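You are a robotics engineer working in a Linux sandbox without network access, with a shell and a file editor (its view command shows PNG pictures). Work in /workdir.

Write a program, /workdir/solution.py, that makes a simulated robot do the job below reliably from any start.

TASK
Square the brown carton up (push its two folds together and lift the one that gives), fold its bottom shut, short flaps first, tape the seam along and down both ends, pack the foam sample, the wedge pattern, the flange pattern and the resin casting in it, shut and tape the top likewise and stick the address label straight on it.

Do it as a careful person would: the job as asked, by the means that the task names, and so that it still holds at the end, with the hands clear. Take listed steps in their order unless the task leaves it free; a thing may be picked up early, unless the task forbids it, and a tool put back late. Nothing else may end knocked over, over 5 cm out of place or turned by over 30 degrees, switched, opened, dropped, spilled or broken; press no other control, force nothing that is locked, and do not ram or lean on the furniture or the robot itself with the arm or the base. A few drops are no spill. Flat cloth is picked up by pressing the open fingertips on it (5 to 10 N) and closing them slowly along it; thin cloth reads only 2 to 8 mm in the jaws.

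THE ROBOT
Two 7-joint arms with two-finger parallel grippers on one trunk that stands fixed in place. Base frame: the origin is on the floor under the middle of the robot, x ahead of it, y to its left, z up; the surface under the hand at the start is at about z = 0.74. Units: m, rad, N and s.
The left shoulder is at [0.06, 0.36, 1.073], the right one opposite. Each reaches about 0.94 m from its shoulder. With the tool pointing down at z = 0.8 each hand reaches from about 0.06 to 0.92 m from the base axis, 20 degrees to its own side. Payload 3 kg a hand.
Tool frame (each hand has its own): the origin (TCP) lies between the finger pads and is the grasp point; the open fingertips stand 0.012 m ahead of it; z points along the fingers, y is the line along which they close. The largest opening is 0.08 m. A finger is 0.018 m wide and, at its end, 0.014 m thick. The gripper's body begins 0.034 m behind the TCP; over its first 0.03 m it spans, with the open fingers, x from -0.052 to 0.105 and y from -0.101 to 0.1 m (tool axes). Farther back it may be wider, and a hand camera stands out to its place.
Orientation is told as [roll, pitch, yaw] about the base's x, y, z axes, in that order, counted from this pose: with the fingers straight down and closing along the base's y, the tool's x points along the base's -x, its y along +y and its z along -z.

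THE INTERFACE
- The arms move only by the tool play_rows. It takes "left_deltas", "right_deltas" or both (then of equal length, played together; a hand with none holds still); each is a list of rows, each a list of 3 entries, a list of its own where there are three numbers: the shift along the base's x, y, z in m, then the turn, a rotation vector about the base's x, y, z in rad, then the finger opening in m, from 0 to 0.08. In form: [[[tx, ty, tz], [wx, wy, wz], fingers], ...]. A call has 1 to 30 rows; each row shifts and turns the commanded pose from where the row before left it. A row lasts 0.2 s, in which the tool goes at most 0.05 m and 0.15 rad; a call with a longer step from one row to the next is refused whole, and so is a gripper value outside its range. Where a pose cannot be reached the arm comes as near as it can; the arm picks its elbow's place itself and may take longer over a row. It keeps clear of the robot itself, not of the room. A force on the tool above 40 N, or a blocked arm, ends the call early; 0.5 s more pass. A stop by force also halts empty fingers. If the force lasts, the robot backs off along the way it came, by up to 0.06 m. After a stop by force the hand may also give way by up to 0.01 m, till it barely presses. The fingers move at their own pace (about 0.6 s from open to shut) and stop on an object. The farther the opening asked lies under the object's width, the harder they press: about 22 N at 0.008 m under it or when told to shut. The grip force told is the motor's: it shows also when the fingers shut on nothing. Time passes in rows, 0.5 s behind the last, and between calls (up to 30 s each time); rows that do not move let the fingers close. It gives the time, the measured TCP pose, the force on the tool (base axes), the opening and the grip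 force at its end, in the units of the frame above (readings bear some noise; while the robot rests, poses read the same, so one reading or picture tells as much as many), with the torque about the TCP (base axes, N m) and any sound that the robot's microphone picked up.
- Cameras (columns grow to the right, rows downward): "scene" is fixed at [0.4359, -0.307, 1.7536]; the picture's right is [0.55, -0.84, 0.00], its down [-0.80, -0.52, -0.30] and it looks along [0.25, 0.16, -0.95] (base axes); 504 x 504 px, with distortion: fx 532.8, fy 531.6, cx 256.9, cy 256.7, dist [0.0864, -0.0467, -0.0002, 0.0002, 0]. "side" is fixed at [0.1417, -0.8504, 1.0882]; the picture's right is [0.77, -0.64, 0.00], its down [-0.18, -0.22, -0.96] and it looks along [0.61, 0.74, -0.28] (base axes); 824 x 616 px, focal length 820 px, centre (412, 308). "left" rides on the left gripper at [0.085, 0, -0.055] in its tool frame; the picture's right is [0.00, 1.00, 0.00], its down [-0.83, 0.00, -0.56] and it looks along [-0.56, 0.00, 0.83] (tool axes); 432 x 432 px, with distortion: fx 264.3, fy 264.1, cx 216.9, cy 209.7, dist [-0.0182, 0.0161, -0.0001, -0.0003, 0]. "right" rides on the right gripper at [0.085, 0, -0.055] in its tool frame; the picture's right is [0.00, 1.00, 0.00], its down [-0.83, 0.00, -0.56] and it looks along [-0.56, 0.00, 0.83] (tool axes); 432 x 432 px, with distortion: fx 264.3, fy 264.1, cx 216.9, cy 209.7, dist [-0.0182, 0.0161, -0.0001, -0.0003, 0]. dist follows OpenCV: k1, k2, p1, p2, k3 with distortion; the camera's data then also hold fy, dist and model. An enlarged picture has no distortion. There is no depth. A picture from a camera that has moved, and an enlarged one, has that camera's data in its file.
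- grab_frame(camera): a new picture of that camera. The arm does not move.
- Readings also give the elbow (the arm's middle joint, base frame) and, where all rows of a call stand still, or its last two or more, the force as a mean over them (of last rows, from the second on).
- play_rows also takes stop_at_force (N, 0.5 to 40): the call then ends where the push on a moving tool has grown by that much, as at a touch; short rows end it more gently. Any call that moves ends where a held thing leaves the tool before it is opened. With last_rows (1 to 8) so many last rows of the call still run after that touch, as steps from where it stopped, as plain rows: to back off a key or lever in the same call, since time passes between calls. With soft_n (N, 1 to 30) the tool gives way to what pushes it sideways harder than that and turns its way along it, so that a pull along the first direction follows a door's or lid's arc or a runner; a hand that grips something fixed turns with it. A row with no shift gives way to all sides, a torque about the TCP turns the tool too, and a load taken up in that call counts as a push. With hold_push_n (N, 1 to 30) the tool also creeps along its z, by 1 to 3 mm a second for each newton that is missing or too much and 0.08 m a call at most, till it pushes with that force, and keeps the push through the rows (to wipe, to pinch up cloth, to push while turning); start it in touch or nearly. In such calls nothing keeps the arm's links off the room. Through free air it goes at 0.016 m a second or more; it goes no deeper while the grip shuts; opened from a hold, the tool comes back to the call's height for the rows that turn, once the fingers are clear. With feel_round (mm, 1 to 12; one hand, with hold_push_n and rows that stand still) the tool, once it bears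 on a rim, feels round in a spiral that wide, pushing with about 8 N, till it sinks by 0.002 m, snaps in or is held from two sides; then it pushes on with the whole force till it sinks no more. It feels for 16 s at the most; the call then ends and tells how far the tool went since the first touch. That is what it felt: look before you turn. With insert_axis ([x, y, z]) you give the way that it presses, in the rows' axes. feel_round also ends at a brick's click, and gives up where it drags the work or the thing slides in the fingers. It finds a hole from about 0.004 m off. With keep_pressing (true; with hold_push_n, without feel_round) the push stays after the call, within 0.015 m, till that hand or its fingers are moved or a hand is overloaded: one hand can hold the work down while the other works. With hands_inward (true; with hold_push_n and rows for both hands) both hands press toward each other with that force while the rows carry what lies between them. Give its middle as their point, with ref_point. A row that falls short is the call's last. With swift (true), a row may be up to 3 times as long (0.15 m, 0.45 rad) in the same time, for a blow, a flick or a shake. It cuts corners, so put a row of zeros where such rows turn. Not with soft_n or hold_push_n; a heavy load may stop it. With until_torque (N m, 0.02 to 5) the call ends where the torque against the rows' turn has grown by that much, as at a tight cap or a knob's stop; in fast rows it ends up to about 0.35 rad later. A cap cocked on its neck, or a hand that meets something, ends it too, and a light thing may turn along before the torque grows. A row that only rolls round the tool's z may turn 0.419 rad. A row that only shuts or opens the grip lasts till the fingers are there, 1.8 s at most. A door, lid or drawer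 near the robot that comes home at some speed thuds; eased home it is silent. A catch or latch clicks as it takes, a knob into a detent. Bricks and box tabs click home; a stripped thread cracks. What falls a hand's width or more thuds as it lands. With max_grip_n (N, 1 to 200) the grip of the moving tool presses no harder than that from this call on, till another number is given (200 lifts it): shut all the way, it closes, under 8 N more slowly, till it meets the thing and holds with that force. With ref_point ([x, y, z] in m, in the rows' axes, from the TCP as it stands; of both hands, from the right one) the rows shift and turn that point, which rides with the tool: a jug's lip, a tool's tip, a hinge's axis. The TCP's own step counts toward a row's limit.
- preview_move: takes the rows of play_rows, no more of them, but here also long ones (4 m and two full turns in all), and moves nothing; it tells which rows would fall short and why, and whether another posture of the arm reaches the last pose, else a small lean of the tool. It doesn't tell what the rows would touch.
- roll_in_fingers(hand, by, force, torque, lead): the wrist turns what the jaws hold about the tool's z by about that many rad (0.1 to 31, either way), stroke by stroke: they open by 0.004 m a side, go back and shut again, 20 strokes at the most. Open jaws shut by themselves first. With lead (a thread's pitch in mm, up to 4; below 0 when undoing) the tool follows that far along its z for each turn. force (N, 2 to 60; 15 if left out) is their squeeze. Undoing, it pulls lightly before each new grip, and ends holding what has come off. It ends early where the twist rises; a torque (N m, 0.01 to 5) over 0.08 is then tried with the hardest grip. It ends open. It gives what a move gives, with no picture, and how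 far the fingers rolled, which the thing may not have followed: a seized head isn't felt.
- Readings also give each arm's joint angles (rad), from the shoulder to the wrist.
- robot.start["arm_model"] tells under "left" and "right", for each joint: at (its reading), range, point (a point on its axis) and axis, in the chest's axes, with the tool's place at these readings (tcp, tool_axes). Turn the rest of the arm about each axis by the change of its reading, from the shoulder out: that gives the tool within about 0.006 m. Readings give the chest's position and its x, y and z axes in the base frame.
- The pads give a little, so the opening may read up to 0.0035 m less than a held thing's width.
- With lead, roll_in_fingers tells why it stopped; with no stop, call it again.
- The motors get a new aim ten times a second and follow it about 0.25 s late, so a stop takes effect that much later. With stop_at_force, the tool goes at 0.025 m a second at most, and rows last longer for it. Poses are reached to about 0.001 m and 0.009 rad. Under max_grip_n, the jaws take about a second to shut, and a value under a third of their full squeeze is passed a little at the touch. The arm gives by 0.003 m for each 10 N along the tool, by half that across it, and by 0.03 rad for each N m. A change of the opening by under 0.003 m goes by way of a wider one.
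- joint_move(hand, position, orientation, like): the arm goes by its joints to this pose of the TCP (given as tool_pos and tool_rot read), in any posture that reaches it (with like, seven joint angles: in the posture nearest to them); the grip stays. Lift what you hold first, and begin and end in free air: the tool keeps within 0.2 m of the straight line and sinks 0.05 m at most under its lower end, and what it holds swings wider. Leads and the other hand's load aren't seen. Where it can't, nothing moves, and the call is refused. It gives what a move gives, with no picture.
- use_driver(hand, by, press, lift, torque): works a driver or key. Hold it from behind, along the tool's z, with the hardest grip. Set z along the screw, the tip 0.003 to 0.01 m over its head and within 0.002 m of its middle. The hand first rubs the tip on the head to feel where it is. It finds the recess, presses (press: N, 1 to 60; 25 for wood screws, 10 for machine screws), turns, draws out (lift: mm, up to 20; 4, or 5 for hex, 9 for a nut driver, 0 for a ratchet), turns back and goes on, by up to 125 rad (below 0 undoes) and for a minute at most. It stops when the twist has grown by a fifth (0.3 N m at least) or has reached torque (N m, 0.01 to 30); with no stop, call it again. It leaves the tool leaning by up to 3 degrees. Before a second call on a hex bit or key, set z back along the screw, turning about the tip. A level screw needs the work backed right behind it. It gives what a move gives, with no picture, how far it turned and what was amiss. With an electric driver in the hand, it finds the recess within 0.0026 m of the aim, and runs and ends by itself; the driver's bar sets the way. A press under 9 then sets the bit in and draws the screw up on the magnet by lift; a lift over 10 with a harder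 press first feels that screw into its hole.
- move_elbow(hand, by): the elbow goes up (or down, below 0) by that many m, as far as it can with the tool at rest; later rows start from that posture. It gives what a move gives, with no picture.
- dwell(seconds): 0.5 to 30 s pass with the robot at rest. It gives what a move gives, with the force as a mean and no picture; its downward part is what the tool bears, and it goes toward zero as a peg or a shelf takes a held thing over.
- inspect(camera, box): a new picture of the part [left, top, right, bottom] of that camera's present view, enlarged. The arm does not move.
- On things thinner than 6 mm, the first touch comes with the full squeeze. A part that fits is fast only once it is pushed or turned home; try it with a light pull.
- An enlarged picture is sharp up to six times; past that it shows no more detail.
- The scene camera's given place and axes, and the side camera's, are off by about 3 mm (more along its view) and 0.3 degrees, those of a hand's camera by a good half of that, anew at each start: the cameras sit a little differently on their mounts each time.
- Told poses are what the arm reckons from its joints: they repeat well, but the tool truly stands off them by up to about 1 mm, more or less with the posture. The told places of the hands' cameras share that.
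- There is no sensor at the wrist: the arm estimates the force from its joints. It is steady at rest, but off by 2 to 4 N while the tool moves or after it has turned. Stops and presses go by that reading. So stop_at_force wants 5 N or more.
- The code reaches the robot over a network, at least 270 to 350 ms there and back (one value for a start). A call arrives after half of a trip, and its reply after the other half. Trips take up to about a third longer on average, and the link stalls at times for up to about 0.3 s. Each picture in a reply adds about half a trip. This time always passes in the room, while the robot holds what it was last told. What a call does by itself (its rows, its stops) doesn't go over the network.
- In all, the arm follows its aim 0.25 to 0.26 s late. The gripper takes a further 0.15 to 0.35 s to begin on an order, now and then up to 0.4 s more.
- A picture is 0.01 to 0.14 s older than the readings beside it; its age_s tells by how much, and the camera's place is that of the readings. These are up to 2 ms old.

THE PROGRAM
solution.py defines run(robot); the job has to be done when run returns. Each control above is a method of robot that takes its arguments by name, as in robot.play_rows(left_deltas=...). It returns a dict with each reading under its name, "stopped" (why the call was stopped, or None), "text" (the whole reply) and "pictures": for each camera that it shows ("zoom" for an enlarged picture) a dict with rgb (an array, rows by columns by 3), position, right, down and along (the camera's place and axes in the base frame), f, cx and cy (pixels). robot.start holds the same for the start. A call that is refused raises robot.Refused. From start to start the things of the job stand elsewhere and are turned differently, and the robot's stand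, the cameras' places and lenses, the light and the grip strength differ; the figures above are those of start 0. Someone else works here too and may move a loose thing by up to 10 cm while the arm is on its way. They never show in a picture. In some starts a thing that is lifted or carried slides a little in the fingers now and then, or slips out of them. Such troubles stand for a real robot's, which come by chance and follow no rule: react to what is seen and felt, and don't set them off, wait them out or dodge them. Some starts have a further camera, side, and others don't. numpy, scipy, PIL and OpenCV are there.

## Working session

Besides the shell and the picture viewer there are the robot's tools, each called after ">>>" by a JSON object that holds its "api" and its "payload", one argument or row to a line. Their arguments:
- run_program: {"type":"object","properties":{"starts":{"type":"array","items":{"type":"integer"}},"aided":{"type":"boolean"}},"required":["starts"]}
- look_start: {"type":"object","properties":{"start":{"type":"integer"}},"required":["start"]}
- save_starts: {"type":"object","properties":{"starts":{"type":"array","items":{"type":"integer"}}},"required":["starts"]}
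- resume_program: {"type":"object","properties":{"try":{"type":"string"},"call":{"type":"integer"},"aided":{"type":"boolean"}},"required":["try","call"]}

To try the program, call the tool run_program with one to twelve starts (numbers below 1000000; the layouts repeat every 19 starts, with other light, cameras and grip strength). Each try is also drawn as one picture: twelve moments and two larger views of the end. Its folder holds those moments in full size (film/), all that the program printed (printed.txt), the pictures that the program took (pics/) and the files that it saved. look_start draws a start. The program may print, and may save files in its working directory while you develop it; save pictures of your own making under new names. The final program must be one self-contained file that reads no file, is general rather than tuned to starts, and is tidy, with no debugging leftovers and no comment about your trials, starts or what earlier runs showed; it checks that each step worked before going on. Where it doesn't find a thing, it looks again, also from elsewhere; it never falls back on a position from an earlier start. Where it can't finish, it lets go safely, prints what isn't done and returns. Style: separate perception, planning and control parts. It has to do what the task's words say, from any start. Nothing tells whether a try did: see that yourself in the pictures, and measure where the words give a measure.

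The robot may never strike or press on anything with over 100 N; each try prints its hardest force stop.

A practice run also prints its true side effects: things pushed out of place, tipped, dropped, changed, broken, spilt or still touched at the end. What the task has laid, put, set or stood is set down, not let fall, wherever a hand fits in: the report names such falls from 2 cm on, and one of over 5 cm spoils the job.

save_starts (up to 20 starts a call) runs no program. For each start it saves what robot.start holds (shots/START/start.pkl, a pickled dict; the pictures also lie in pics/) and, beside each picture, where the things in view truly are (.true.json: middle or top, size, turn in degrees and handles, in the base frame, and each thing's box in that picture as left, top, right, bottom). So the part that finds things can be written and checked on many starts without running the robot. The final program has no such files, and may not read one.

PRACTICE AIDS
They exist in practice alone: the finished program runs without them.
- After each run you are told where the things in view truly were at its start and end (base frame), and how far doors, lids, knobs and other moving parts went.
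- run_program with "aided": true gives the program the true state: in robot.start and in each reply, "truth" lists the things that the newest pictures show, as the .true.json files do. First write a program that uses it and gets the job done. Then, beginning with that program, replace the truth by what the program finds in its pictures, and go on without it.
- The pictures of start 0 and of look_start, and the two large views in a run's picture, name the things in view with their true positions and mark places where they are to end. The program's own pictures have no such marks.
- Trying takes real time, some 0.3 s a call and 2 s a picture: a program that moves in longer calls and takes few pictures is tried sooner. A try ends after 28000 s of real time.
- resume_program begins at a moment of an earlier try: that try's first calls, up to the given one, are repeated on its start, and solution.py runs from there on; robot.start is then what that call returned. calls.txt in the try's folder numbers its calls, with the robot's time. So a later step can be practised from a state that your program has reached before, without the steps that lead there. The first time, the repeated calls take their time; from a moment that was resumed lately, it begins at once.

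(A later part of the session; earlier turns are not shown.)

>>> {"api": "run_program", "payload": {
  "starts": [2,4,5,6,9,10,13,15],
  "aided": true
}}

```text
start 2: the program ran to its end; ended at 586 s after 225 calls; force stops 4, the hardest at 55 N; side effects: none; picture: runs/045_start2/film.png
truly, at the start (base frame, m): brown carton middle [0.575, -0.267, 0.742], turned -74.0 degrees; foam sample middle [0.578, -0.088, 0.755], turned 130.0 degrees; brown carton inside top [0.534, -0.279, 0.823], turned -74.0 degrees; wedge pattern middle [0.528, 0.148, 0.753], turned -8.0 degrees; flange pattern middle [0.616, 0.056, 0.755], turned 151.0 degrees; resin casting middle [0.466, -0.011, 0.757], turned 108.0 degrees; address label middle [0.729, -0.019, 0.815], turned -61.0 degrees; brown carton left bottom flap middle [0.485, -0.261, 0.748], turned to 0.0 degrees (shut 90.0, open 0.0); brown carton front bottom flap middle [0.489, -0.291, 0.742], turned to 0.0 degrees (shut 90.0, open 0.0); brown carton left wall middle [0.566, -0.238, 0.748], turned to 2.0 degrees (shut 90.0, open 0.0); brown carton back bottom flap middle [0.532, -0.445, 0.751], turned to 0.0 degrees (shut 90.0, open 0.0); brown carton back wall middle [0.618, -0.421, 0.751], turned to 178.0 degrees (shut 90.0, open 0.0); brown carton right bottom flap middle [0.544, -0.473, 0.745], turned to -0.0 degrees (shut 90.0, open 0.0); brown carton left top flap middle [0.648, -0.215, 0.748], turned to 0.0 degrees (shut 90.0, open 0.0); brown carton right wall middle [0.626, -0.45, 0.745], turned to 2.0 degrees (shut 90.0, open 0.0); brown carton front top flap middle [0.66, -0.243, 0.742], turned to 0.0 degrees (shut 90.0, open 0.0)
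truly, at the end (base frame, m): brown carton middle [0.491, -0.116, 0.869], turned -106.0 degrees; foam sample middle [0.74, 0.159, 0.755], turned 90.0 degrees; brown carton inside top [0.57, -0.139, 0.911], turned -106.0 degrees; wedge pattern middle [0.528, 0.148, 0.753], turned -8.0 degrees; flange pattern middle [0.638, 0.1, 0.755], turned 158.0 degrees; resin casting middle [0.459, 0.24, 0.757], turned 45.0 degrees; address label middle [0.729, -0.019, 0.815], turned -61.0 degrees; brown carton back bottom flap middle [0.609, -0.153, 0.917], turned to 90.2 degrees (shut 90.0, open 0.0); brown carton front bottom flap middle [0.53, -0.127, 0.917], turned to 90.3 degrees (shut 90.0, open 0.0); brown carton left bottom flap middle [0.589, -0.072, 0.913], turned to 90.0 degrees (shut 90.0, open 0.0); brown carton right bottom flap middle [0.55, -0.208, 0.913], turned to 90.0 degrees (shut 90.0, open 0.0); brown carton back wall middle [0.648, -0.164, 0.869], turned to 90.9 degrees (shut 90.0, open 0.0); brown carton left wall middle [0.601, -0.033, 0.869], turned to 89.1 degrees (shut 90.0, open 0.0); brown carton right wall middle [0.538, -0.247, 0.869], turned to 89.1 degrees (shut 90.0, open 0.0); brown carton front top flap middle [0.491, -0.116, 0.78], turned to -0.2 degrees (shut 90.0, open 0.0); brown carton back top flap middle [0.647, -0.164, 0.78], turned to 1.2 degrees (shut 90.0, open 0.0)
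truly, parts that move: brown carton left bottom flap turns from 90 (shut) to 0 (open) degrees: 0 at the start, 0 to 115.9 on the way, 90 at the end; brown carton front bottom flap turns from 90 (shut) to 0 (open) degrees: 0 at the start, -1.4 to 90.3 on the way, 90.3 at the end; brown carton left wall turns from 90 (shut) to 0 (open) degrees: 2 at the start, 2 to 89.5 on the way, 89.1 at the end; brown carton back bottom flap turns from 90 (shut) to 0 (open) degrees: 0 at the start, -1.5 to 90.3 on the way, 90.2 at the end; brown carton back wall turns from 90 (shut) to 0 (open) degrees: 178 at the start, 90.5 to 178 on the way, 90.9 at the end; brown carton right bottom flap turns from 90 (shut) to 0 (open) degrees: -0 at the start, -0 to 118.1 on the way, 90 at the end; brown carton left top flap turns from 90 (shut) to 0 (open) degrees: 0 at the start, 0 to 0.3 on the way, 0.3 at the end; brown carton right wall turns from 90 (shut) to 0 (open) degrees: 2 at the start, 2 to 89.5 on the way, 89.1 at the end
Could not make room for the carton: stopped in row 2 (left hand): the held thing left the tool; the commanded pose is now the measured one
Could not tape the bottom: stopped in row 1 (right hand): the held thing left the tool; the commanded pose is now the measured one
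Could not tape the bottom: the tape is not on all the way
Could not open the top wide: stopped in row 23 (left hand): the force on the tool passed its limit at 52 N (the readings are from after the stop); the commanded pose is now the measured one
Could not open the top wide: stopped in row 23 (left hand): the force on the tool passed its limit at 43 N (the readings are from after the stop); the commanded pose is now the measured one
Could not open the top wide: stopped in row 24 (left hand): the force on the tool passed its limit at 55 N (the readings are from after the stop); the commanded pose is now the measured one
Could not open the top wide: stopped in row 23 (left hand): the force on the tool passed its limit at 50 N (the readings are from after the stop); the commanded pose is now the measured one
Not done: open the top wide; pack the foam sample; pack the wedge pattern; pack the flange pattern; pack the resin casting; fold the top shut; tape the top; stick the label on; press the label down and check it

start 4: the program ran to its end; ended at 480 s after 184 calls; force stops 4, the hardest at 52 N; side effects: none; picture: runs/045_start4/film.png
truly, at the start (base frame, m): brown carton middle [0.644, -0.192, 0.742], turned -88.0 degrees; foam sample middle [0.602, 0.015, 0.755], turned -94.0 degrees; brown carton inside top [0.602, -0.194, 0.823], turned -88.0 degrees; wedge pattern middle [0.624, 0.224, 0.753], turned 60.0 degrees; flange pattern middle [0.521, 0.044, 0.755], turned 62.0 degrees; resin casting middle [0.609, 0.124, 0.757], turned -1.0 degrees; address label middle [0.832, 0.027, 0.815], turned -90.0 degrees; brown carton back wall middle [0.651, -0.352, 0.751], turned to 178.0 degrees (shut 90.0, open 0.0); brown carton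 back bottom flap middle [0.562, -0.355, 0.751], turned to 0.0 degrees (shut 90.0, open 0.0); brown carton left wall middle [0.643, -0.162, 0.748], turned to 2.0 degrees (shut 90.0, open 0.0); brown carton front bottom flap middle [0.556, -0.196, 0.742], turned to 0.0 degrees (shut 90.0, open 0.0); brown carton left bottom flap middle [0.558, -0.165, 0.748], turned to 0.0 degrees (shut 90.0, open 0.0); brown carton back top flap middle [0.739, -0.348, 0.751], turned to 0.0 degrees (shut 90.0, open 0.0); brown carton right bottom flap middle [0.567, -0.385, 0.745], turned to -0.0 degrees (shut 90.0, open 0.0); brown carton front top flap middle [0.733, -0.189, 0.742], turned to 0.0 degrees (shut 90.0, open 0.0); brown carton left top flap middle [0.728, -0.159, 0.748], turned to 0.0 degrees (shut 90.0, open 0.0)
truly, at the end (base frame, m): brown carton middle [0.514, -0.102, 0.869], turned -106.0 degrees; foam sample middle [0.731, 0.161, 0.755], turned -90.0 degrees; brown carton inside top [0.592, -0.125, 0.911], turned -106.0 degrees; wedge pattern middle [0.624, 0.224, 0.753], turned 60.0 degrees; flange pattern middle [0.51, 0.2, 0.755], turned 65.0 degrees; resin casting middle [0.609, 0.124, 0.757], turned -1.0 degrees; address label middle [0.832, 0.027, 0.815], turned -90.0 degrees; brown carton front bottom flap middle [0.553, -0.113, 0.917], turned to 90.1 degrees (shut 90.0, open 0.0); brown carton back bottom flap middle [0.632, -0.137, 0.917], turned to 90.1 degrees (shut 90.0, open 0.0); brown carton left bottom flap middle [0.612, -0.057, 0.913], turned to 89.8 degrees (shut 90.0, open 0.0); brown carton right bottom flap middle [0.572, -0.193, 0.913], turned to 89.8 degrees (shut 90.0, open 0.0); brown carton back wall middle [0.671, -0.148, 0.869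], turned to 90.1 degrees (shut 90.0, open 0.0); brown carton left wall middle [0.624, -0.018, 0.869], turned to 89.9 degrees (shut 90.0, open 0.0); brown carton right wall middle [0.561, -0.232, 0.869], turned to 89.9 degrees (shut 90.0, open 0.0); brown carton front top flap middle [0.513, -0.102, 0.78], turned to -0.3 degrees (shut 90.0, open 0.0); brown carton left top flap middle [0.624, -0.018, 0.784], turned to -0.0 degrees (shut 90.0, open 0.0)
truly, parts that move: brown carton back wall turns from 90 (shut) to 0 (open) degrees: 178 at the start, 90.1 to 178 on the way, 90.1 at the end; brown carton back bottom flap turns from 90 (shut) to 0 (open) degrees: 0 at the start, -0.7 to 90.3 on the way, 90.1 at the end; brown carton left wall turns from 90 (shut) to 0 (open) degrees: 2 at the start, 2 to 89.9 on the way, 89.9 at the end; brown carton front bottom flap turns from 90 (shut) to 0 (open) degrees: 0 at the start, 0 to 90.3 on the way, 90.1 at the end; brown carton left bottom flap turns from 90 (shut) to 0 (open) degrees: 0 at the start, 0 to 113.8 on the way, 89.8 at the end; brown carton back top flap turns from 90 (shut) to 0 (open) degrees: 0 at the start, -0.2 to 4.5 on the way, 3.2 at the end; brown carton right bottom flap turns from 90 (shut) to 0 (open) degrees: -0 at the start, -0 to 118.8 on the way, 89.8 at the end; brown carton front top flap turns from 90 (shut) to 0 (open) degrees: 0 at the start, -2 to 1.5 on the way, -0.3 at the end
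Could not tape the bottom: the tape is not on all the way
Could not open the top wide: stopped in row 22 (right hand): the force on the tool passed its limit at 40 N (the readings are from after the stop); the commanded pose is now the measured one
Could not open the top wide: stopped in row 22 (right hand): the force on the tool passed its limit at 40 N (the readings are from after the stop); the commanded pose is now the measured one
Could not open the top wide: stopped in row 23 (right hand): the force on the tool passed its limit at 45 N (the readings are from after the stop); the commanded pose is now the measured one
Could not open the top wide: stopped in row 24 (left hand): the force on the tool passed its limit at 52 N (the readings are from after the stop); the commanded pose is now the measured one
Not done: open the top wide; pack the foam sample; pack the wedge pattern; pack the flange pattern; pack the resin casting; fold the top shut; tape the top; stick the label on; press the label down and check it

start 5: the program ran to its end; ended at 371 s after 150 calls; force stops 4, the hardest at 51 N; side effects: none; picture: runs/045_start5/film.png
truly, at the start (base frame, m): brown carton middle [0.485, -0.348, 0.742], turned -88.0 degrees; foam sample middle [0.446, -0.087, 0.755], turned 122.0 degrees; brown carton inside top [0.443, -0.35, 0.823], turned -88.0 degrees; wedge pattern middle [0.425, 0.083, 0.753], turned 77.0 degrees; flange pattern middle [0.553, 0.13, 0.755], turned -100.0 degrees; resin casting middle [0.587, -0.048, 0.757], turned 71.0 degrees; address label middle [0.675, 0.038, 0.815], turned -87.0 degrees; brown carton left wall middle [0.484, -0.318, 0.748], turned to 2.0 degrees (shut 90.0, open 0.0); brown carton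 left top flap middle [0.569, -0.315, 0.748], turned to 0.0 degrees (shut 90.0, open 0.0); brown carton front top flap middle [0.574, -0.345, 0.742], turned to 0.0 degrees (shut 90.0, open 0.0); brown carton back wall middle [0.491, -0.508, 0.751], turned to 178.0 degrees (shut 90.0, open 0.0); brown carton left bottom flap middle [0.399, -0.321, 0.748], turned to 0.0 degrees (shut 90.0, open 0.0); brown carton front bottom flap middle [0.397, -0.352, 0.742], turned to 0.0 degrees (shut 90.0, open 0.0); brown carton back top flap middle [0.58, -0.505, 0.751], turned to 0.0 degrees (shut 90.0, open 0.0); brown carton back bottom flap middle [0.403, -0.511, 0.751], turned to 0.0 degrees (shut 90.0, open 0.0); brown carton right wall middle [0.493, -0.538, 0.745], turned to 2.0 degrees (shut 90.0, open 0.0)
truly, at the end (base frame, m): brown carton middle [0.495, -0.114, 0.869], turned -107.0 degrees; foam sample middle [0.359, -0.02, 0.755], turned 135.0 degrees; brown carton inside top [0.573, -0.138, 0.911], turned -107.0 degrees; wedge pattern middle [0.425, 0.083, 0.753], turned 77.0 degrees; flange pattern middle [0.553, 0.13, 0.755], turned -100.0 degrees; resin casting middle [0.66, 0.18, 0.757], turned 90.0 degrees; address label middle [0.675, 0.038, 0.815], turned -87.0 degrees; brown carton back bottom flap middle [0.612, -0.153, 0.917], turned to 90.1 degrees (shut 90.0, open 0.0); brown carton front bottom flap middle [0.534, -0.126, 0.917], turned to 90.1 degrees (shut 90.0, open 0.0); brown carton left bottom flap middle [0.593, -0.071, 0.913], turned to 89.8 degrees (shut 90.0, open 0.0); brown carton right bottom flap middle [0.553, -0.208, 0.913], turned to 89.8 degrees (shut 90.0, open 0.0); brown carton back wall middle [0.651, -0.165, 0.869], turned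 to 91.1 degrees (shut 90.0, open 0.0); brown carton left wall middle [0.606, -0.033, 0.869], turned to 88.9 degrees (shut 90.0, open 0.0); brown carton right wall middle [0.54, -0.247, 0.869], turned to 88.9 degrees (shut 90.0, open 0.0); brown carton front top flap middle [0.495, -0.114, 0.78], turned to -0.6 degrees (shut 90.0, open 0.0); brown carton back top flap middle [0.65, -0.165, 0.78], turned to 1.7 degrees (shut 90.0, open 0.0)
truly, parts that move: brown carton left wall turns from 90 (shut) to 0 (open) degrees: 2 at the start, 2 to 89.4 on the way, 88.9 at the end; brown carton left top flap turns from 90 (shut) to 0 (open) degrees: 0 at the start, 0 to 0 on the way, 0 at the end; brown carton front top flap turns from 90 (shut) to 0 (open) degrees: 0 at the start, -2.4 to 1.5 on the way, -0.6 at the end; brown carton back wall turns from 90 (shut) to 0 (open) degrees: 178 at the start, 90.6 to 178 on the way, 91.1 at the end; brown carton left bottom flap turns from 90 (shut) to 0 (open) degrees: 0 at the start, 0 to 113.9 on the way, 89.8 at the end; brown carton front bottom flap turns from 90 (shut) to 0 (open) degrees: 0 at the start, 0 to 90.2 on the way, 90.1 at the end; brown carton back top flap turns from 90 (shut) to 0 (open) degrees: 0 at the start, 0 to 4.6 on the way, 1.7 at the end; brown carton back bottom flap turns from 90 (shut) to 0 (open) degrees: 0 at the start, -0.7 to 90.2 on the way, 90.1 at the end
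Could not tape the bottom: the tape is not on all the way
Could not open the top wide: stopped in row 22 (right hand): the force on the tool passed its limit at 40 N (the readings are from after the stop); the commanded pose is now the measured one
Could not open the top wide: stopped in row 23 (left hand): the force on the tool passed its limit at 51 N (the readings are from after the stop); the commanded pose is now the measured one
Could not open the top wide: stopped in row 24 (left hand): the force on the tool passed its limit at 51 N (the readings are from after the stop); the commanded pose is now the measured one
Could not open the top wide: stopped in row 23 (left hand): the force on the tool passed its limit at 47 N (the readings are from after the stop); the commanded pose is now the measured one
Not done: open the top wide; pack the foam sample; pack the wedge pattern; pack the flange pattern; pack the resin casting; fold the top shut; tape the top; stick the label on; press the label down and check it

start 6: the program ran to its end; ended at 238 s after 103 calls; force stops 0; side effects: none; picture: runs/045_start6/film.png
truly, at the start (base frame, m): brown carton middle [0.549, -0.25, 0.742], turned -64.0 degrees; foam sample middle [0.522, 0.171, 0.755], turned 31.0 degrees; brown carton inside top [0.511, -0.269, 0.823], turned -64.0 degrees; wedge pattern middle [0.499, 0.021, 0.753], turned 85.0 degrees; flange pattern middle [0.459, -0.069, 0.755], turned -179.0 degrees; resin casting middle [0.405, 0.018, 0.757], turned -61.0 degrees; address label middle [0.739, -0.031, 0.815], turned -112.0 degrees; brown carton left bottom flap middle [0.459, -0.261, 0.748], turned to 0.0 degrees (shut 90.0, open 0.0); brown carton front bottom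 flap middle [0.469, -0.29, 0.742], turned to 0.0 degrees (shut 90.0, open 0.0); brown carton left wall middle [0.535, -0.223, 0.748], turned to 2.0 degrees (shut 90.0, open 0.0); brown carton back bottom flap middle [0.54, -0.433, 0.751], turned to 0.0 degrees (shut 90.0, open 0.0); brown carton right bottom flap middle [0.557, -0.458, 0.745], turned to -0.0 degrees (shut 90.0, open 0.0); brown carton back wall middle [0.62, -0.393, 0.751], turned to 178.0 degrees (shut 90.0, open 0.0); brown carton left top flap middle [0.611, -0.185, 0.748], turned to 0.0 degrees (shut 90.0, open 0.0); brown carton right wall middle [0.633, -0.42, 0.745], turned to 2.0 degrees (shut 90.0, open 0.0); brown carton front top flap middle [0.628, -0.211, 0.742], turned to 0.0 degrees (shut 90.0, open 0.0)
truly, at the end (base frame, m): brown carton middle [0.5, -0.237, 0.742], turned -90.0 degrees; foam sample middle [0.522, 0.171, 0.755], turned 31.0 degrees; brown carton inside top [0.458, -0.236, 0.823], turned -90.0 degrees; wedge pattern middle [0.408, 0.141, 0.753], turned 92.0 degrees; flange pattern middle [0.73, 0.119, 0.755], turned -138.0 degrees; resin casting middle [0.611, 0.1, 0.757], turned -135.0 degrees; address label middle [0.739, -0.031, 0.815], turned -112.0 degrees; brown carton back wall middle [0.5, -0.308, 0.889], turned to 116.5 degrees (shut 90.0, open 0.0); brown carton back bottom flap middle [0.411, -0.308, 0.889], turned to 0.0 degrees (shut 90.0, open 0.0); brown carton left wall middle [0.5, -0.161, 0.816], turned to 63.5 degrees (shut 90.0, open 0.0); brown carton back top flap middle [0.589, -0.308, 0.889], turned to 0.0 degrees (shut 90.0, open 0.0); brown carton right wall middle [0.5, -0.384, 0.814], turned to 63.5 degrees (shut 90.0, open 0.0); brown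 carton left bottom flap middle [0.415, -0.16, 0.816], turned to 0.0 degrees (shut 90.0, open 0.0); brown carton right bottom flap middle [0.415, -0.384, 0.814], turned to 0.0 degrees (shut 90.0, open 0.0); brown carton left top flap middle [0.585, -0.161, 0.816], turned to 0.0 degrees (shut 90.0, open 0.0); brown carton right top flap middle [0.585, -0.384, 0.814], turned to -0.0 degrees (shut 90.0, open 0.0)
truly, parts that move: brown carton left bottom flap turns from 90 (shut) to 0 (open) degrees: 0 at the start, 0 to 0 on the way, 0 at the end; brown carton front bottom flap turns from 90 (shut) to 0 (open) degrees: 0 at the start, 0 to 0.2 on the way, 0.2 at the end; brown carton left wall turns from 90 (shut) to 0 (open) degrees: 2 at the start, 2 to 89.8 on the way, 63.5 at the end; brown carton back bottom flap turns from 90 (shut) to 0 (open) degrees: 0 at the start, 0 to 0 on the way, 0 at the end; brown carton right bottom flap turns from 90 (shut) to 0 (open) degrees: -0 at the start, -0 to -0 on the way, 0 at the end; brown carton back wall turns from 90 (shut) to 0 (open) degrees: 178 at the start, 90.2 to 178 on the way, 116.5 at the end; brown carton left top flap turns from 90 (shut) to 0 (open) degrees: 0 at the start, 0 to 0 on the way, 0 at the end; brown carton right wall turns from 90 (shut) to 0 (open) degrees: 2 at the start, 2 to 89.8 on the way, 63.5 at the end
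Could not stand the carton bottom up: a pose is out of reach
Could not stand the carton bottom up: a pose is out of reach
Could not stand the carton bottom up: a pose is out of reach
Could not stand the carton bottom up: a pose is out of reach
Not done: stand the carton bottom up; fold the bottom shut; tape the bottom; turn the carton upright; open the top wide; pack the foam sample; pack the wedge pattern; pack the flange pattern; pack the resin casting; fold the top shut; tape the top; stick the label on; press the label down and check it

start 9: the program ran to its end; ended at 1166 s after 478 calls; force stops 1, the hardest at 40 N; side effects: none; picture: runs/045_start9/film.png
truly, at the start (base frame, m): brown carton middle [0.62, -0.256, 0.742], turned -110.0 degrees; foam sample middle [0.598, 0.046, 0.755], turned -85.0 degrees; brown carton inside top [0.58, -0.242, 0.823], turned -110.0 degrees; wedge pattern middle [0.682, 0.179, 0.753], turned 58.0 degrees; flange pattern middle [0.506, 0.059, 0.755], turned 170.0 degrees; resin casting middle [0.402, 0.1, 0.757], turned 73.0 degrees; address label middle [0.705, 0.04, 0.815], turned -90.0 degrees; label feeder middle [0.731, 0.04, 0.777], turned -90.0 degrees; brown carton front bottom flap middle [0.536, -0.226, 0.742], turned to 0.0 degrees (shut 90.0, open 0.0); brown carton left bottom flap middle [0.55, -0.199, 0.748], turned to 0.0 degrees (shut 90.0, open 0.0); brown carton back bottom flap middle [0.482, -0.376, 0.751], turned to 0.0 degrees (shut 90.0, open 0.0); brown carton right bottom flap middle [0.476, -0.406, 0.745], turned to -0.0 degrees (shut 90.0, open 0.0); brown carton left wall middle [0.63, -0.228, 0.748], turned to 2.0 degrees (shut 90.0, open 0.0); brown carton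 back wall middle [0.566, -0.406, 0.751], turned to 178.0 degrees (shut 90.0, open 0.0); brown carton left top flap middle [0.71, -0.256, 0.748], turned to 0.0 degrees (shut 90.0, open 0.0); brown carton front top flap middle [0.704, -0.286, 0.742], turned to 0.0 degrees (shut 90.0, open 0.0)
truly, at the end (base frame, m): brown carton middle [0.649, -0.145, 0.79], turned -107.0 degrees; brown carton inside top [0.571, -0.121, 0.748], turned -107.0 degrees; wedge pattern middle [0.54, -0.185, 0.76], turned 6.0 degrees; flange pattern middle [0.544, -0.142, 0.762], turned -171.0 degrees; resin casting middle [0.561, -0.094, 0.763], turned -16.0 degrees; address label middle [0.705, 0.04, 0.815], turned -90.0 degrees
truly, parts that move: brown carton front bottom flap turns from 90 (shut) to 0 (open) degrees: 0 at the start, -0.5 to 90.1 on the way, 89.8 at the end; brown carton left bottom flap turns from 90 (shut) to 0 (open) degrees: 0 at the start, 0 to 118.9 on the way, 89.7 at the end; brown carton back bottom flap turns from 90 (shut) to 0 (open) degrees: 0 at the start, -0.6 to 90.3 on the way, 89.8 at the end; brown carton right bottom flap turns from 90 (shut) to 0 (open) degrees: -0 at the start, -0 to 117.1 on the way, 89.7 at the end; brown carton left wall turns from 90 (shut) to 0 (open) degrees: 2 at the start, 2 to 89.9 on the way, 89.8 at the end; brown carton back wall turns from 90 (shut) to 0 (open) degrees: 178 at the start, 90.1 to 178 on the way, 90.2 at the end; brown carton left top flap turns from 90 (shut) to 0 (open) degrees: 0 at the start, -1.2 to 107.5 on the way, 86.7 at the end; brown carton front top flap turns from 90 (shut) to 0 (open) degrees: 0 at the start, -42.2 to 56.3 on the way, 41.7 at the end
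Could not tape the bottom: the tape gun is not in the hand
Could not tape the bottom: the tape is not on all the way
Could not tape the bottom: the tape is not on all the way
Could not open the top wide: a pose is out of reach
Could not open the top wide: a pose is out of reach
Could not pack the wedge pattern: stopped in row 11 (left hand): the held thing left the tool; the commanded pose is now the measured one
Could not pack the wedge pattern: there was no room to take it
Could not tape the top: stopped in row 30 (right hand): the force on the tool passed its limit at 40 N (the readings are from after the stop); the commanded pose is now the measured one
Could not let go as planned: the tape gun is not in the hand
Could not tape the top: can't see the tape gun
Could not let go as planned: the tape gun is not in the hand
Could not tape the top: can't see the tape gun
Could not let go as planned: the tape gun is not in the hand
Could not tape the top: can't see the tape gun
Could not let go as planned: the tape gun is not in the hand
Not done: tape the top; stick the label on; press the label down and check it

start 10: the program ran to its end; ended at 497 s after 186 calls; force stops 4, the hardest at 53 N; side effects: none; picture: runs/045_start10/film.png
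truly, at the start (base frame, m): brown carton middle [0.693, -0.219, 0.742], turned -98.0 degrees; foam sample middle [0.825, -0.072, 0.755], turned 148.0 degrees; brown carton inside top [0.651, -0.213, 0.823], turned -98.0 degrees; wedge pattern middle [0.658, 0.228, 0.753], turned 134.0 degrees; flange pattern middle [0.791, 0.065, 0.755], turned 145.0 degrees; resin casting middle [0.632, -0.018, 0.757], turned 147.0 degrees; address label middle [0.885, 0.073, 0.815], turned -94.0 degrees; brown carton back bottom flap middle [0.582, -0.365, 0.751], turned to 0.0 degrees (shut 90.0, open 0.0); brown carton right bottom flap middle [0.581, -0.395, 0.745], turned to -0.0 degrees (shut 90.0, open 0.0); brown carton front bottom flap middle [0.605, -0.207, 0.742], turned to 0.0 degrees (shut 90.0, open 0.0); brown carton back wall middle [0.669, -0.378, 0.751], turned to 178.0 degrees (shut 90.0, open 0.0); brown carton left bottom flap middle [0.613, -0.177, 0.748], turned to 0.0 degrees (shut 90.0, open 0.0); brown carton left wall middle [0.697, -0.19, 0.748], turned to 2.0 degrees (shut 90.0, open 0.0); brown carton back top flap middle [0.757, -0.391, 0.751], turned to 0.0 degrees (shut 90.0, open 0.0); brown carton front top flap middle [0.781, -0.232, 0.742], turned to 0.0 degrees (shut 90.0, open 0.0); brown carton left top flap middle [0.781, -0.202, 0.748], turned to 0.0 degrees (shut 90.0, open 0.0)
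truly, at the end (base frame, m): brown carton middle [0.532, -0.098, 0.869], turned -105.0 degrees; foam sample middle [0.577, 0.12, 0.755], turned 90.0 degrees; brown carton inside top [0.611, -0.12, 0.911], turned -105.0 degrees; wedge pattern middle [0.658, 0.228, 0.753], turned 134.0 degrees; flange pattern middle [0.791, 0.065, 0.755], turned 145.0 degrees; resin casting middle [0.7, 0.079, 0.757], turned -91.0 degrees; address label middle [0.885, 0.073, 0.815], turned -94.0 degrees; brown carton back bottom flap middle [0.65, -0.133, 0.917], turned to 90.0 degrees (shut 90.0, open 0.0); brown carton front bottom flap middle [0.571, -0.109, 0.917], turned to 90.0 degrees (shut 90.0, open 0.0); brown carton left bottom flap middle [0.628, -0.052, 0.913], turned to 89.7 degrees (shut 90.0, open 0.0); brown carton right bottom flap middle [0.592, -0.19, 0.913], turned to 89.7 degrees (shut 90.0, open 0.0); brown carton back wall middle [0.689, -0.144, 0.869], turned to 91.2 degrees (shut 90.0, open 0.0); brown carton left wall middle [0.64, -0.013, 0.869], turned to 88.8 degrees (shut 90.0, open 0.0); brown carton right wall middle [0.581, -0.229, 0.869], turned to 88.8 degrees (shut 90.0, open 0.0); brown carton front top flap middle [0.531, -0.098, 0.78], turned to -0.9 degrees (shut 90.0, open 0.0); brown carton left top flap middle [0.64, -0.013, 0.784], turned to 0.0 degrees (shut 90.0, open 0.0)
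truly, parts that move: brown carton back bottom flap turns from 90 (shut) to 0 (open) degrees: 0 at the start, -1.1 to 90.1 on the way, 90 at the end; brown carton right bottom flap turns from 90 (shut) to 0 (open) degrees: -0 at the start, -0 to 117.3 on the way, 89.7 at the end; brown carton front bottom flap turns from 90 (shut) to 0 (open) degrees: 0 at the start, -0.4 to 90.1 on the way, 90 at the end; brown carton back wall turns from 90 (shut) to 0 (open) degrees: 178 at the start, 90.4 to 178 on the way, 91.2 at the end; brown carton left bottom flap turns from 90 (shut) to 0 (open) degrees: 0 at the start, 0 to 115.2 on the way, 89.7 at the end; brown carton left wall turns from 90 (shut) to 0 (open) degrees: 2 at the start, 2 to 89.6 on the way, 88.8 at the end; brown carton back top flap turns from 90 (shut) to 0 (open) degrees: 0 at the start, 0 to 2.1 on the way, 1.1 at the end; brown carton front top flap turns from 90 (shut) to 0 (open) degrees: 0 at the start, -1.8 to 1 on the way, -0.9 at the end
Could not tape the bottom: the tape is not on all the way
Could not open the top wide: stopped in row 23 (right hand): the force on the tool passed its limit at 40 N (the readings are from after the stop); the commanded pose is now the measured one
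Could not open the top wide: stopped in row 23 (left hand): the force on the tool passed its limit at 53 N (the readings are from after the stop); the commanded pose is now the measured one
Could not open the top wide: stopped in row 23 (left hand): the force on the tool passed its limit at 53 N (the readings are from after the stop); the commanded pose is now the measured one
Could not open the top wide: stopped in row 23 (left hand): the force on the tool passed its limit at 52 N (the readings are from after the stop); the commanded pose is now the measured one
Not done: open the top wide; pack the foam sample; pack the wedge pattern; pack the flange pattern; pack the resin casting; fold the top shut; tape the top; stick the label on; press the label down and check it

start 13: the program ran to its end; ended at 171 s after 84 calls; force stops 0; side effects: none; picture: runs/045_start13/film.png
truly, at the start (base frame, m): brown carton middle [0.688, -0.291, 0.742], turned -70.0 degrees; foam sample middle [0.554, -0.09, 0.755], turned 134.0 degrees; brown carton inside top [0.648, -0.305, 0.823], turned -70.0 degrees; wedge pattern middle [0.642, 0.123, 0.753], turned -179.0 degrees; flange pattern middle [0.468, 0.024, 0.755], turned -71.0 degrees; resin casting middle [0.572, 0.027, 0.757], turned 155.0 degrees; address label middle [0.763, -0.005, 0.815], turned -127.0 degrees; brown carton front bottom flap middle [0.604, -0.321, 0.742], turned to 0.0 degrees (shut 90.0, open 0.0); brown carton back bottom flap middle [0.659, -0.471, 0.751], turned to 0.0 degrees (shut 90.0, open 0.0); brown carton left bottom flap middle [0.598, -0.291, 0.748], turned to 0.0 degrees (shut 90.0, open 0.0); brown carton right bottom flap middle [0.673, -0.498, 0.745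], turned to -0.0 degrees (shut 90.0, open 0.0); brown carton back wall middle [0.742, -0.441, 0.751], turned to 178.0 degrees (shut 90.0, open 0.0); brown carton left wall middle [0.678, -0.262, 0.748], turned to 2.0 degrees (shut 90.0, open 0.0); brown carton right wall middle [0.753, -0.47, 0.745], turned to 2.0 degrees (shut 90.0, open 0.0); brown carton left top flap middle [0.758, -0.234, 0.748], turned to 0.0 degrees (shut 90.0, open 0.0); brown carton front top flap middle [0.772, -0.261, 0.742], turned to 0.0 degrees (shut 90.0, open 0.0)
truly, at the end (base frame, m): brown carton middle [0.688, -0.291, 0.742], turned -70.0 degrees; foam sample middle [0.626, 0.22, 0.755], turned 180.0 degrees; brown carton inside top [0.648, -0.305, 0.823], turned -70.0 degrees; wedge pattern middle [0.642, 0.123, 0.753], turned -179.0 degrees; flange pattern middle [0.463, 0.241, 0.755], turned -18.0 degrees; resin casting middle [0.525, 0.14, 0.757], turned -90.0 degrees; address label middle [0.763, -0.005, 0.815], turned -127.0 degrees; brown carton left wall middle [0.678, -0.262, 0.748], turned to 2.0 degrees (shut 90.0, open 0.0); brown carton left top flap middle [0.758, -0.234, 0.748], turned to 0.0 degrees (shut 90.0, open 0.0); brown carton left bottom flap middle [0.598, -0.291, 0.748], turned to 0.0 degrees (shut 90.0, open 0.0); brown carton front top flap middle [0.772, -0.261, 0.742], turned to 0.0 degrees (shut 90.0, open 0.0); brown carton front bottom flap middle [0.604, -0.321, 0.742], turned to 0.0 degrees (shut 90.0, open 0.0); brown carton back wall middle [0.742, -0.441, 0.751], turned to 178.0 degrees (shut 90.0, open 0.0); brown carton right wall middle [0.753, -0.47, 0.745], turned to 2.0 degrees (shut 90.0, open 0.0); brown carton back bottom flap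 middle [0.659, -0.471, 0.751], turned to 0.0 degrees (shut 90.0, open 0.0); label feeder middle [0.783, -0.02, 0.777], turned -127.0 degrees
truly, parts that move: brown carton front bottom flap turns from 90 (shut) to 0 (open) degrees: 0 at the start, 0 to 0 on the way, 0 at the end; brown carton back bottom flap turns from 90 (shut) to 0 (open) degrees: 0 at the start, 0 to 0 on the way, 0 at the end; brown carton left bottom flap turns from 90 (shut) to 0 (open) degrees: 0 at the start, 0 to 0 on the way, 0 at the end; brown carton right bottom flap turns from 90 (shut) to 0 (open) degrees: -0 at the start, -0 to -0 on the way, -0 at the end; brown carton back wall turns from 90 (shut) to 0 (open) degrees: 178 at the start, 178 to 178 on the way, 178 at the end; brown carton left wall turns from 90 (shut) to 0 (open) degrees: 2 at the start, 2 to 2 on the way, 2 at the end; brown carton right wall turns from 90 (shut) to 0 (open) degrees: 2 at the start, 2 to 2 on the way, 2 at the end; brown carton left top flap turns from 90 (shut) to 0 (open) degrees: 0 at the start, 0 to 0 on the way, 0 at the end
Could not square the carton up: a pose is out of reach
Could not square the carton up: a pose is out of reach
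Could not square the carton up: a pose is out of reach
Could not square the carton up: a pose is out of reach
Not done: square the carton up; stand the carton bottom up; fold the bottom shut; tape the bottom; turn the carton upright; open the top wide; pack the foam sample; pack the wedge pattern; pack the flange pattern; pack the resin casting; fold the top shut; tape the top; stick the label on; press the label down and check it

start 15: the program ran to its end; ended at 166 s after 69 calls; force stops 1, the hardest at 50 N; side effects: none; picture: runs/045_start15/film.png
truly, at the start (base frame, m): brown carton middle [0.587, -0.271, 0.742], turned -74.0 degrees; foam sample middle [0.633, 0.08, 0.755], turned -27.0 degrees; brown carton inside top [0.547, -0.282, 0.823], turned -74.0 degrees; wedge pattern middle [0.472, 0.044, 0.753], turned -122.0 degrees; flange pattern middle [0.758, -0.098, 0.755], turned 125.0 degrees; resin casting middle [0.563, -0.008, 0.757], turned -8.0 degrees; address label middle [0.771, 0.097, 0.815], turned -99.0 degrees; label feeder middle [0.797, 0.093, 0.777], turned -99.0 degrees; brown carton back bottom flap middle [0.546, -0.449, 0.751], turned to 0.0 degrees (shut 90.0, open 0.0); brown carton front bottom flap middle [0.502, -0.296, 0.742], turned to 0.0 degrees (shut 90.0, open 0.0); brown carton left bottom flap middle [0.497, -0.265, 0.748], turned to 0.0 degrees (shut 90.0, open 0.0); brown carton right bottom flap middle [0.558, -0.477, 0.745], turned to -0.0 degrees (shut 90.0, open 0.0); brown carton back wall middle [0.632, -0.424, 0.751], turned to 178.0 degrees (shut 90.0, open 0.0); brown carton left wall middle [0.579, -0.242, 0.748], turned to 2.0 degrees (shut 90.0, open 0.0); brown carton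 right wall middle [0.64, -0.453, 0.745], turned to 2.0 degrees (shut 90.0, open 0.0); brown carton left top flap middle [0.66, -0.218, 0.748], turned to 0.0 degrees (shut 90.0, open 0.0)
truly, at the end (base frame, m): brown carton middle [0.587, -0.271, 0.742], turned -74.0 degrees; foam sample middle [0.598, 0.122, 0.755], turned -45.0 degrees; brown carton inside top [0.547, -0.282, 0.823], turned -74.0 degrees; wedge pattern middle [0.464, 0.101, 0.753], turned -133.0 degrees; flange pattern middle [0.478, 0.3, 0.755], turned 124.0 degrees; resin casting middle [0.521, 0.221, 0.757], turned 0.0 degrees; address label middle [0.771, 0.097, 0.815], turned -99.0 degrees
truly, parts that move: brown carton back bottom flap turns from 90 (shut) to 0 (open) degrees: 0 at the start, 0 to 0 on the way, 0 at the end; brown carton front bottom flap turns from 90 (shut) to 0 (open) degrees: 0 at the start, 0 to 0 on the way, 0 at the end; brown carton left bottom flap turns from 90 (shut) to 0 (open) degrees: 0 at the start, 0 to 0 on the way, 0 at the end; brown carton right bottom flap turns from 90 (shut) to 0 (open) degrees: -0 at the start, -0 to -0 on the way, -0 at the end; brown carton back wall turns from 90 (shut) to 0 (open) degrees: 178 at the start, 178 to 178 on the way, 178 at the end; brown carton left wall turns from 90 (shut) to 0 (open) degrees: 2 at the start, 2 to 2 on the way, 2 at the end; brown carton right wall turns from 90 (shut) to 0 (open) degrees: 2 at the start, 2 to 2 on the way, 2 at the end; brown carton left top flap turns from 90 (shut) to 0 (open) degrees: 0 at the start, 0 to 0 on the way, 0 at the end
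Could not make room for the carton: the right hand can't get into place
Could not make room for the carton: the left hand can't get into place
Could not make room for the carton: the left hand can't get into place
Could not make room for the carton: the left hand can't get into place
Not done: make room for the carton; square the carton up; stand the carton bottom up; fold the bottom shut; tape the bottom; turn the carton upright; open the top wide; pack the foam sample; pack the wedge pattern; pack the flange pattern; pack the resin casting; fold the top shut; tape the top; stick the label on; press the label down and check it
```

```bash
cd /workdir
grep -E "STEP [67]|SEE " runs/045_start4/log.txt | tail -7 | head -5 | cut -c1-200; grep -h TAPE_COVER runs/045_start{2,4,5,9,10}/log.txt | cut -c1-60 | tr '\n' ' '; echo; grep -E "lay_tape|ELBOW|MOVED" runs/045_start4/log.txt | head -16 | cut -c1-250 | sed 's/   */ /; s/tape\/lay_tape//'
```

```text
[141 390] STEP 6 turn the carton upright
[144 393] SEE turn_upright 580,-124,-106.4 stage 2 [0. 0. 0. 1.] score 0.95 d1.0,1.2,0.6 h129 a90 [90. 90. 90. 90.] cpu0.2
[144 393] STEP 7 open the top wide
[147 395] SEE flare/see_flaps 580,-124,-106.3 stage 0 [ 0. -0. -0.  1.] score 0.93 d0.9,1.3,0.7 h129 a90 [90. 90. 90. 90.] cpu0.2
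[157 417] SEE flare/see_flaps 583,-123,-106.5 stage 0 [-0. -0.  1. -0.] score 0.92 d-1.5,1.7,0.5 h129 a90 [90. 90. 90. 90.] cpu0.2
[95 259] TAPE_COVER [0. 0. 0.] cpu0.0 [131 363] TAPE_COVER [0. 0. 0.] cpu0.0 [171 475] TAPE_COVER [1.   0.   0.04] cpu0.0 [180 488] TAPE_COVER [1.   0.04 0.04] cpu0.0 [66 173] TAPE_COVER [0. 0. 0.] cpu0.0 [97 273] TAPE_COVER [0. 0. 0.] cpu0.0 [106 286] TAPE_COVER [0. 0. 0.] cpu0.0 [141 390] TAPE_COVER [1.    0.036 0.04 ] cpu0.0 [68 176] TAPE_COVER [0. 0. 0.] cpu0.0 [98 269] TAPE_COVER [1.   0.   0.04] cpu0.0 [107 283] TAPE_COVER [1.    0.028 0.04 ] cpu0.0 [80 214] TAPE_COVER [0. 0. 0.] cpu0.0 [99 252] TAPE_COVER [0. 0. 0.] cpu0.0 [145 396] TAPE_COVER [0. 0. 0.] cpu0.0 [154 410] TAPE_COVER [0. 0. 0.] cpu0.0 [189 517] TAPE_COVER [1.   0.   0.04] cpu0.0 [198 530] TAPE_COVER [1.   0.04 0.04] cpu0.0 [371 951] TAPE_COVER [0. 0. 0.] cpu0.0 [396 1012] TAPE_COVER [0. 0. 0.] cpu0.0 [424 1065] TAPE_COVER [0. 0. 0.] cpu0.0 [453 1116] TAPE_COVER [0. 0. 0.] cpu0.0 [69 189] TAPE_COVER [0. 0. 0.] cpu0.0 [100 288] TAPE_COVER [0.7  0.   0.04] cpu0.0 [109 302] TAPE_COVER [0.7  0.   0.04] cpu0.0 [143 408] TAPE_COVER [1.   0.04 0.04] cpu0.0 
[74 195]  30  r510,-378,1078 F1,5,-3 w22 q0.3,-0.4,-0.0,2.8,-1.9,1.0,-0.5
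[75 197]  4  r501,-363,1084 F3,5,-2 w22 q0.2,-0.5,-0.1,2.9,-2.6,0.9,-0.2
[78 203] MOVED  576,-119,-106.0 -> 594,-125,-111.0
[78 203]  22  l601,-32,935 F-1,-3,12 w60 q1.1,0.6,-0.7,1.8,1.1,1.1,-2.0
[79 208]  18  r504,-349,1046 F1,0,-2 w22 q0.3,-0.4,-0.1,2.9,-2.6,1.0,0.2
[80 212]  17  r505,-346,1046 F1,-0,-2 w22 q0.3,-0.4,-0.2,2.9,-2.6,1.0,0.2
[81 219]  30  l688,179,1122 F-1,-0,-1 w0 q0.8,0.6,-0.8,1.2,0.5,1.7,-2.8 r565,-146,1107 F0,7,10 w22 q0.4,-0.1,0.2,2.5,-2.0,1.1,-1.0
[82 220]  5  l722,235,1171 F-1,-2,-1 w0 q0.8,0.5,-0.8,1.3,0.4,1.5,-3.4 r565,-146,1107 F-0,7,9 w22 q0.4,-0.1,0.2,2.5,-2.0,1.1,-1.0
[83 227] MOVED  594,-125,-111.0 -> 592,-133,-109.0
[83 227]  29  r658,161,988 F-2,10,-4 w22 q0.8,0.9,0.3,1.4,-1.9,1.4,-2.2
[84 228] ELBOW [0.25 0.28 1.33]
[85 235] MOVED  592,-133,-109.0 -> 598,-135,-109.0
[85 235]  20  l628,-114,930 F0,-1,10 w0 q0.3,0.8,0.6,1.3,-0.5,1.1,-2.5
[86 239]  14  r657,159,954 F-3,10,-2 w22 q0.8,0.9,0.2,1.4,-1.9,1.4,-2.2
[87 243] MOVED /lift_left_hand 598,-135,-109.0 -> 589,-133,-108.0
[87 243] /lift_left_hand 16  l722,235,1171 F-0,-1,0 w0 q-0.3,0.5,0.7,1.3,-0.3,1.5,-3.1
```

```bash
cd /workdir && for r in 044_start3 044_start1 043_start0 045_start2 045_start4 045_start5 045_start9 045_start10; do echo $r $(grep -E "SEE tape" runs/$r/log.txt | head -2| sed 's/.*shut_carton//; s/stage.*score//; s/cpu.*//') ; grep -E "MOVED" runs/$r/log.txt | grep tape | head -3 | cut -c1-90; done; grep -E "STEP 2" -A12 runs/045_start13/log.txt | cut -c1-330 | sed 's/   */ /' | head -8;  grep -E "STEP 3" -A6 runs/045_start6/log.txt | cut -c1-330 | sed 's/   */ /'; grep -B9 -m1 TROUBLE runs/045_start15/log.txt | cut -c1-330| sed 's/   */ /'
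```

```text
044_start3 562,-120,-106.5 0.87 d1.2,0.7,0.5 h129 a89 [88. 88. 42. 41.] 562,-123,-106.1 0.86 d1.7,0.3,-0.1 h129 a89 [90. 90. 90. 90.]
044_start1 544,-178,-111.6 0.89 d0.0,-0.2,-0.6 h129 a88 [88. 88. 40. 42.] 628,-7,-102.2 0.94 d2.0,0.3,-0.2 h129 a88 [90. 90. 90. 90.]
043_start0 [92 231] SEE tape/taped/see_flaps 554,-110,-104.7 0.88 d-0.7,-0.6,-0.7 h129 a88 [88. 88. 41. 40.] [121 325] SEE tape/taped/see_flaps 554,-113,-104.1 0.92 d-0.1,0.4,-0.1 h129 a88 [90. 90. 90. 90.]
045_start2 560,-138,-107.0 0.92 d-1.8,1.6,0.0 h129 a89 [88. 88. 42. 42.] 566,-174,-105.3 0.87 d-0.6,0.3,-0.3 h129 a89 [88. 88. 52. 53.]
[107 288] MOVED tape/lay_tape 562,-135,-106.0 -> 578,-144,-108.0
[112 312] MOVED tape/lay_tape 578,-144,-108.0 -> 575,-154,-108.0
[114 319] MOVED tape/lay_tape 575,-154,-108.0 -> 582,-157,-108.0
045_start4 575,-118,-106.7 0.91 d-0.7,1.6,0.3 h129 a89 [88. 87. 42. 41.] 582,-152,-105.6 0.88 d0.7,1.8,0.4 h129 a90 [87. 87. 52. 52.]
[78 203] MOVED tape/lay_tape 576,-119,-106.0 -> 594,-125,-111.0
[83 227] MOVED tape/lay_tape 594,-125,-111.0 -> 592,-133,-109.0
[85 235] MOVED tape/lay_tape 592,-133,-109.0 -> 598,-135,-109.0
045_start5 560,-134,-107.5 0.92 d-1.3,-0.1,-0.5 h129 a89 [88. 88. 41. 41.] 567,-139,-107.4 0.94 d0.9,0.7,-0.4 h129 a89 [90. 90. 90. 90.]
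[80 206] MOVED tape/lay_tape 562,-132,-106.0 -> 567,-136,-108.0
045_start9 557,-122,-108.3 0.87 d-1.4,-0.1,-0.3 h129 a89 [87. 87. 41. 41.] 565,-96,-107.7 0.82 d-2.2,-0.6,-0.7 h129 a89 [87. 87. 41. 41.]
[89 237] MOVED tape/lay_tape 561,-123,-107.0 -> 567,-95,-107.0
[128 340] MOVED tape/lay_tape 570,-126,-107.0 -> 571,-120,-107.0
[130 348] MOVED tape/lay_tape 571,-120,-107.0 -> 569,-130,-108.0
045_start10 603,-122,-107.8 0.92 d0.4,-1.7,-0.8 h129 a89 [88. 88. 42. 41.] 591,-121,-103.5 0.94 d2.3,-1.5,-0.5 h129 a89 [90. 90. 90. 90.]
[81 219] MOVED tape/lay_tape 601,-119,-106.0 -> 590,-116,-103.0
[27 83] STEP 2 square the carton up
[28 88] square_up/see_lying_carton/see_carton/travel 18  l557,-148,1071 F0,1,-1 w80 q0.2,0.6,0.7,1.4,-0.4,1.2,0.2 r583,-451,1071 F3,-3,-0 w80 q-0.2,-0.1,-0.0,2.2,0.1,1.0,-1.3
[30 88] SEE square_up/see_lying_carton 688,-290,-70.2 stage 0 [3.] score 0.99 d0.0,1.1,-0.2 h0 a2 None cpu0.2
[30 88] PLAN_DRAG 575,-270,-92.0 cpu0.0
[31 92] square_up 7  l679,-243,908 F0,-0,-0 w0 q0.6,1.3,0.5,0.5,-0.3,1.1,-0.6 r736,-471,892 F4,-2,0 w0 q-0.2,0.6,0.1,1.6,0.1,0.9,-2.0 SHORT left row 7: the arm is stretched; short by 0.025 m and 0.052 rad)
[31 92] TROUBLE a pose is out of reach
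[34 95] let_go/back_off 4  l679,-242,938 F0,1,-0 w0 q0.6,1.3,0.5,0.5,-0.3,1.1,-0.6
[35 97] let_go/back_off 4  r736,-471,922 F4,-2,-1 w0 q-0.2,0.6,0.1,1.6,0.1,1.0,-2.0
[47 124] STEP 3 stand the carton bottom up
[48 127] stand_up/see_carton/travel 2  l389,-86,1111 F0,-1,-1 w80 q0.8,-0.1,0.1,2.1,0.0,1.0,0.0 r383,-389,1112 F1,-0,-4 w80 q0.0,-0.8,-0.1,2.7,-0.0,1.2,-0.9
[50 127] SEE stand_up 505,-241,-91.0 stage 1 [64.] score 0.95 d0.7,-4.0,-1.0 h0 a64 None cpu0.2
[51 136] stand_up/carry 30  l496,-100,846 F-0,-2,0 w50 q-1.6,-0.7,2.4,2.2,2.9,0.8,-3.6 r489,-449,836 F4,-4,-4 w50 q1.2,-1.2,-2.0,2.6,-0.1,0.4,-2.8 SHORT left row 17: joint 5, 7 at its end (1 is at the shoulder); short by 0.009 m and 0.017 rad)
[52 137] stand_up/carry 30  l496,-105,841 F1,-2,-0 w50 q-1.6,-0.7,2.4,2.2,2.9,0.8,-3.6 r489,-439,836 F4,-3,-5 w50 q1.2,-1.2,-2.0,2.6,-0.1,0.3,-2.8 SHORT left row 1: joint 5, 7 at its end (1 is at the shoulder); short by 0.009 m and 0.017 rad)
[53 138] stand_up/carry 30  l496,-113,839 F0,-2,-1 w50 q-1.6,-0.7,2.4,2.1,2.9,0.8,-3.6 r489,-430,836 F5,-4,-6 w50 q1.2,-1.2,-2.0,2.6,-0.1,0.3,-2.8 SHORT left row 1: joint 5, 7 at its end (1 is at the shoulder); short by 0.01 m and 0.017 rad)
[54 139] stand_up/carry 30  l496,-119,839 F0,-0,0 w50 q-1.6,-0.7,2.5,2.1,2.9,0.8,-3.6 r489,-425,836 F4,-4,-4 w50 q1.2,-1.2,-2.0,2.6,-0.1,0.3,-2.8 SHORT left row 1: joint 5, 7 at its end (1 is at the shoulder); short by 0.008 m and 0.035 rad)
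[29 82] make_room/park/pick 21  r759,-99,835 F2,0,-2 w57 q0.1,0.9,0.4,1.3,-0.4,1.0,-2.1
[30 82] FIND_ITEM flange 760,-98,-0.1 d2.2,0.2,54.9 1.0 cpu0.0
[31 86] make_room/park/pick 11  r761,-98,771 F4,1,1 w33 q0.1,1.1,0.3,1.2,-0.4,0.9,-2.1
[32 88] make_room/park/pick 5  r760,-98,878 F3,1,-4 w33 q0.1,0.9,0.4,1.3,-0.3,1.0,-2.1
[33 93] make_room/park/put_down 18  r478,300,794 F2,1,-1 w33 q0.8,1.2,0.4,0.9,-0.4,1.1,-1.5
[34 95] make_room/park/put_down/feel 1  r480,300,771 F2,-1,0 w33 q0.8,1.2,0.4,0.9,-0.4,1.1,-1.5 STOP stopped in row 1 (right hand): the force on the tool changed by as much as was asked; the commanded pose now lies on the row's line, as far along as the tool got
[35 98] make_room/park/put_down 8  r480,299,879 F1,-1,-2 w57 q0.8,1.0,0.4,1.0,-0.4,1.2,-1.5
[36 99] make_room/park/put_down/make_way/travel 23  r480,297,882 F3,-0,-1 w57 q0.8,1.0,0.4,1.0,-0.4,1.2,-1.5 SHORT right row 1: the arm would meet the other arm; short by 0.034 m and 0.07 rad)
[36 99] REFUSED joint_move it found no way there; nothing moved
[36 99] TROUBLE the right hand can't get into place
```

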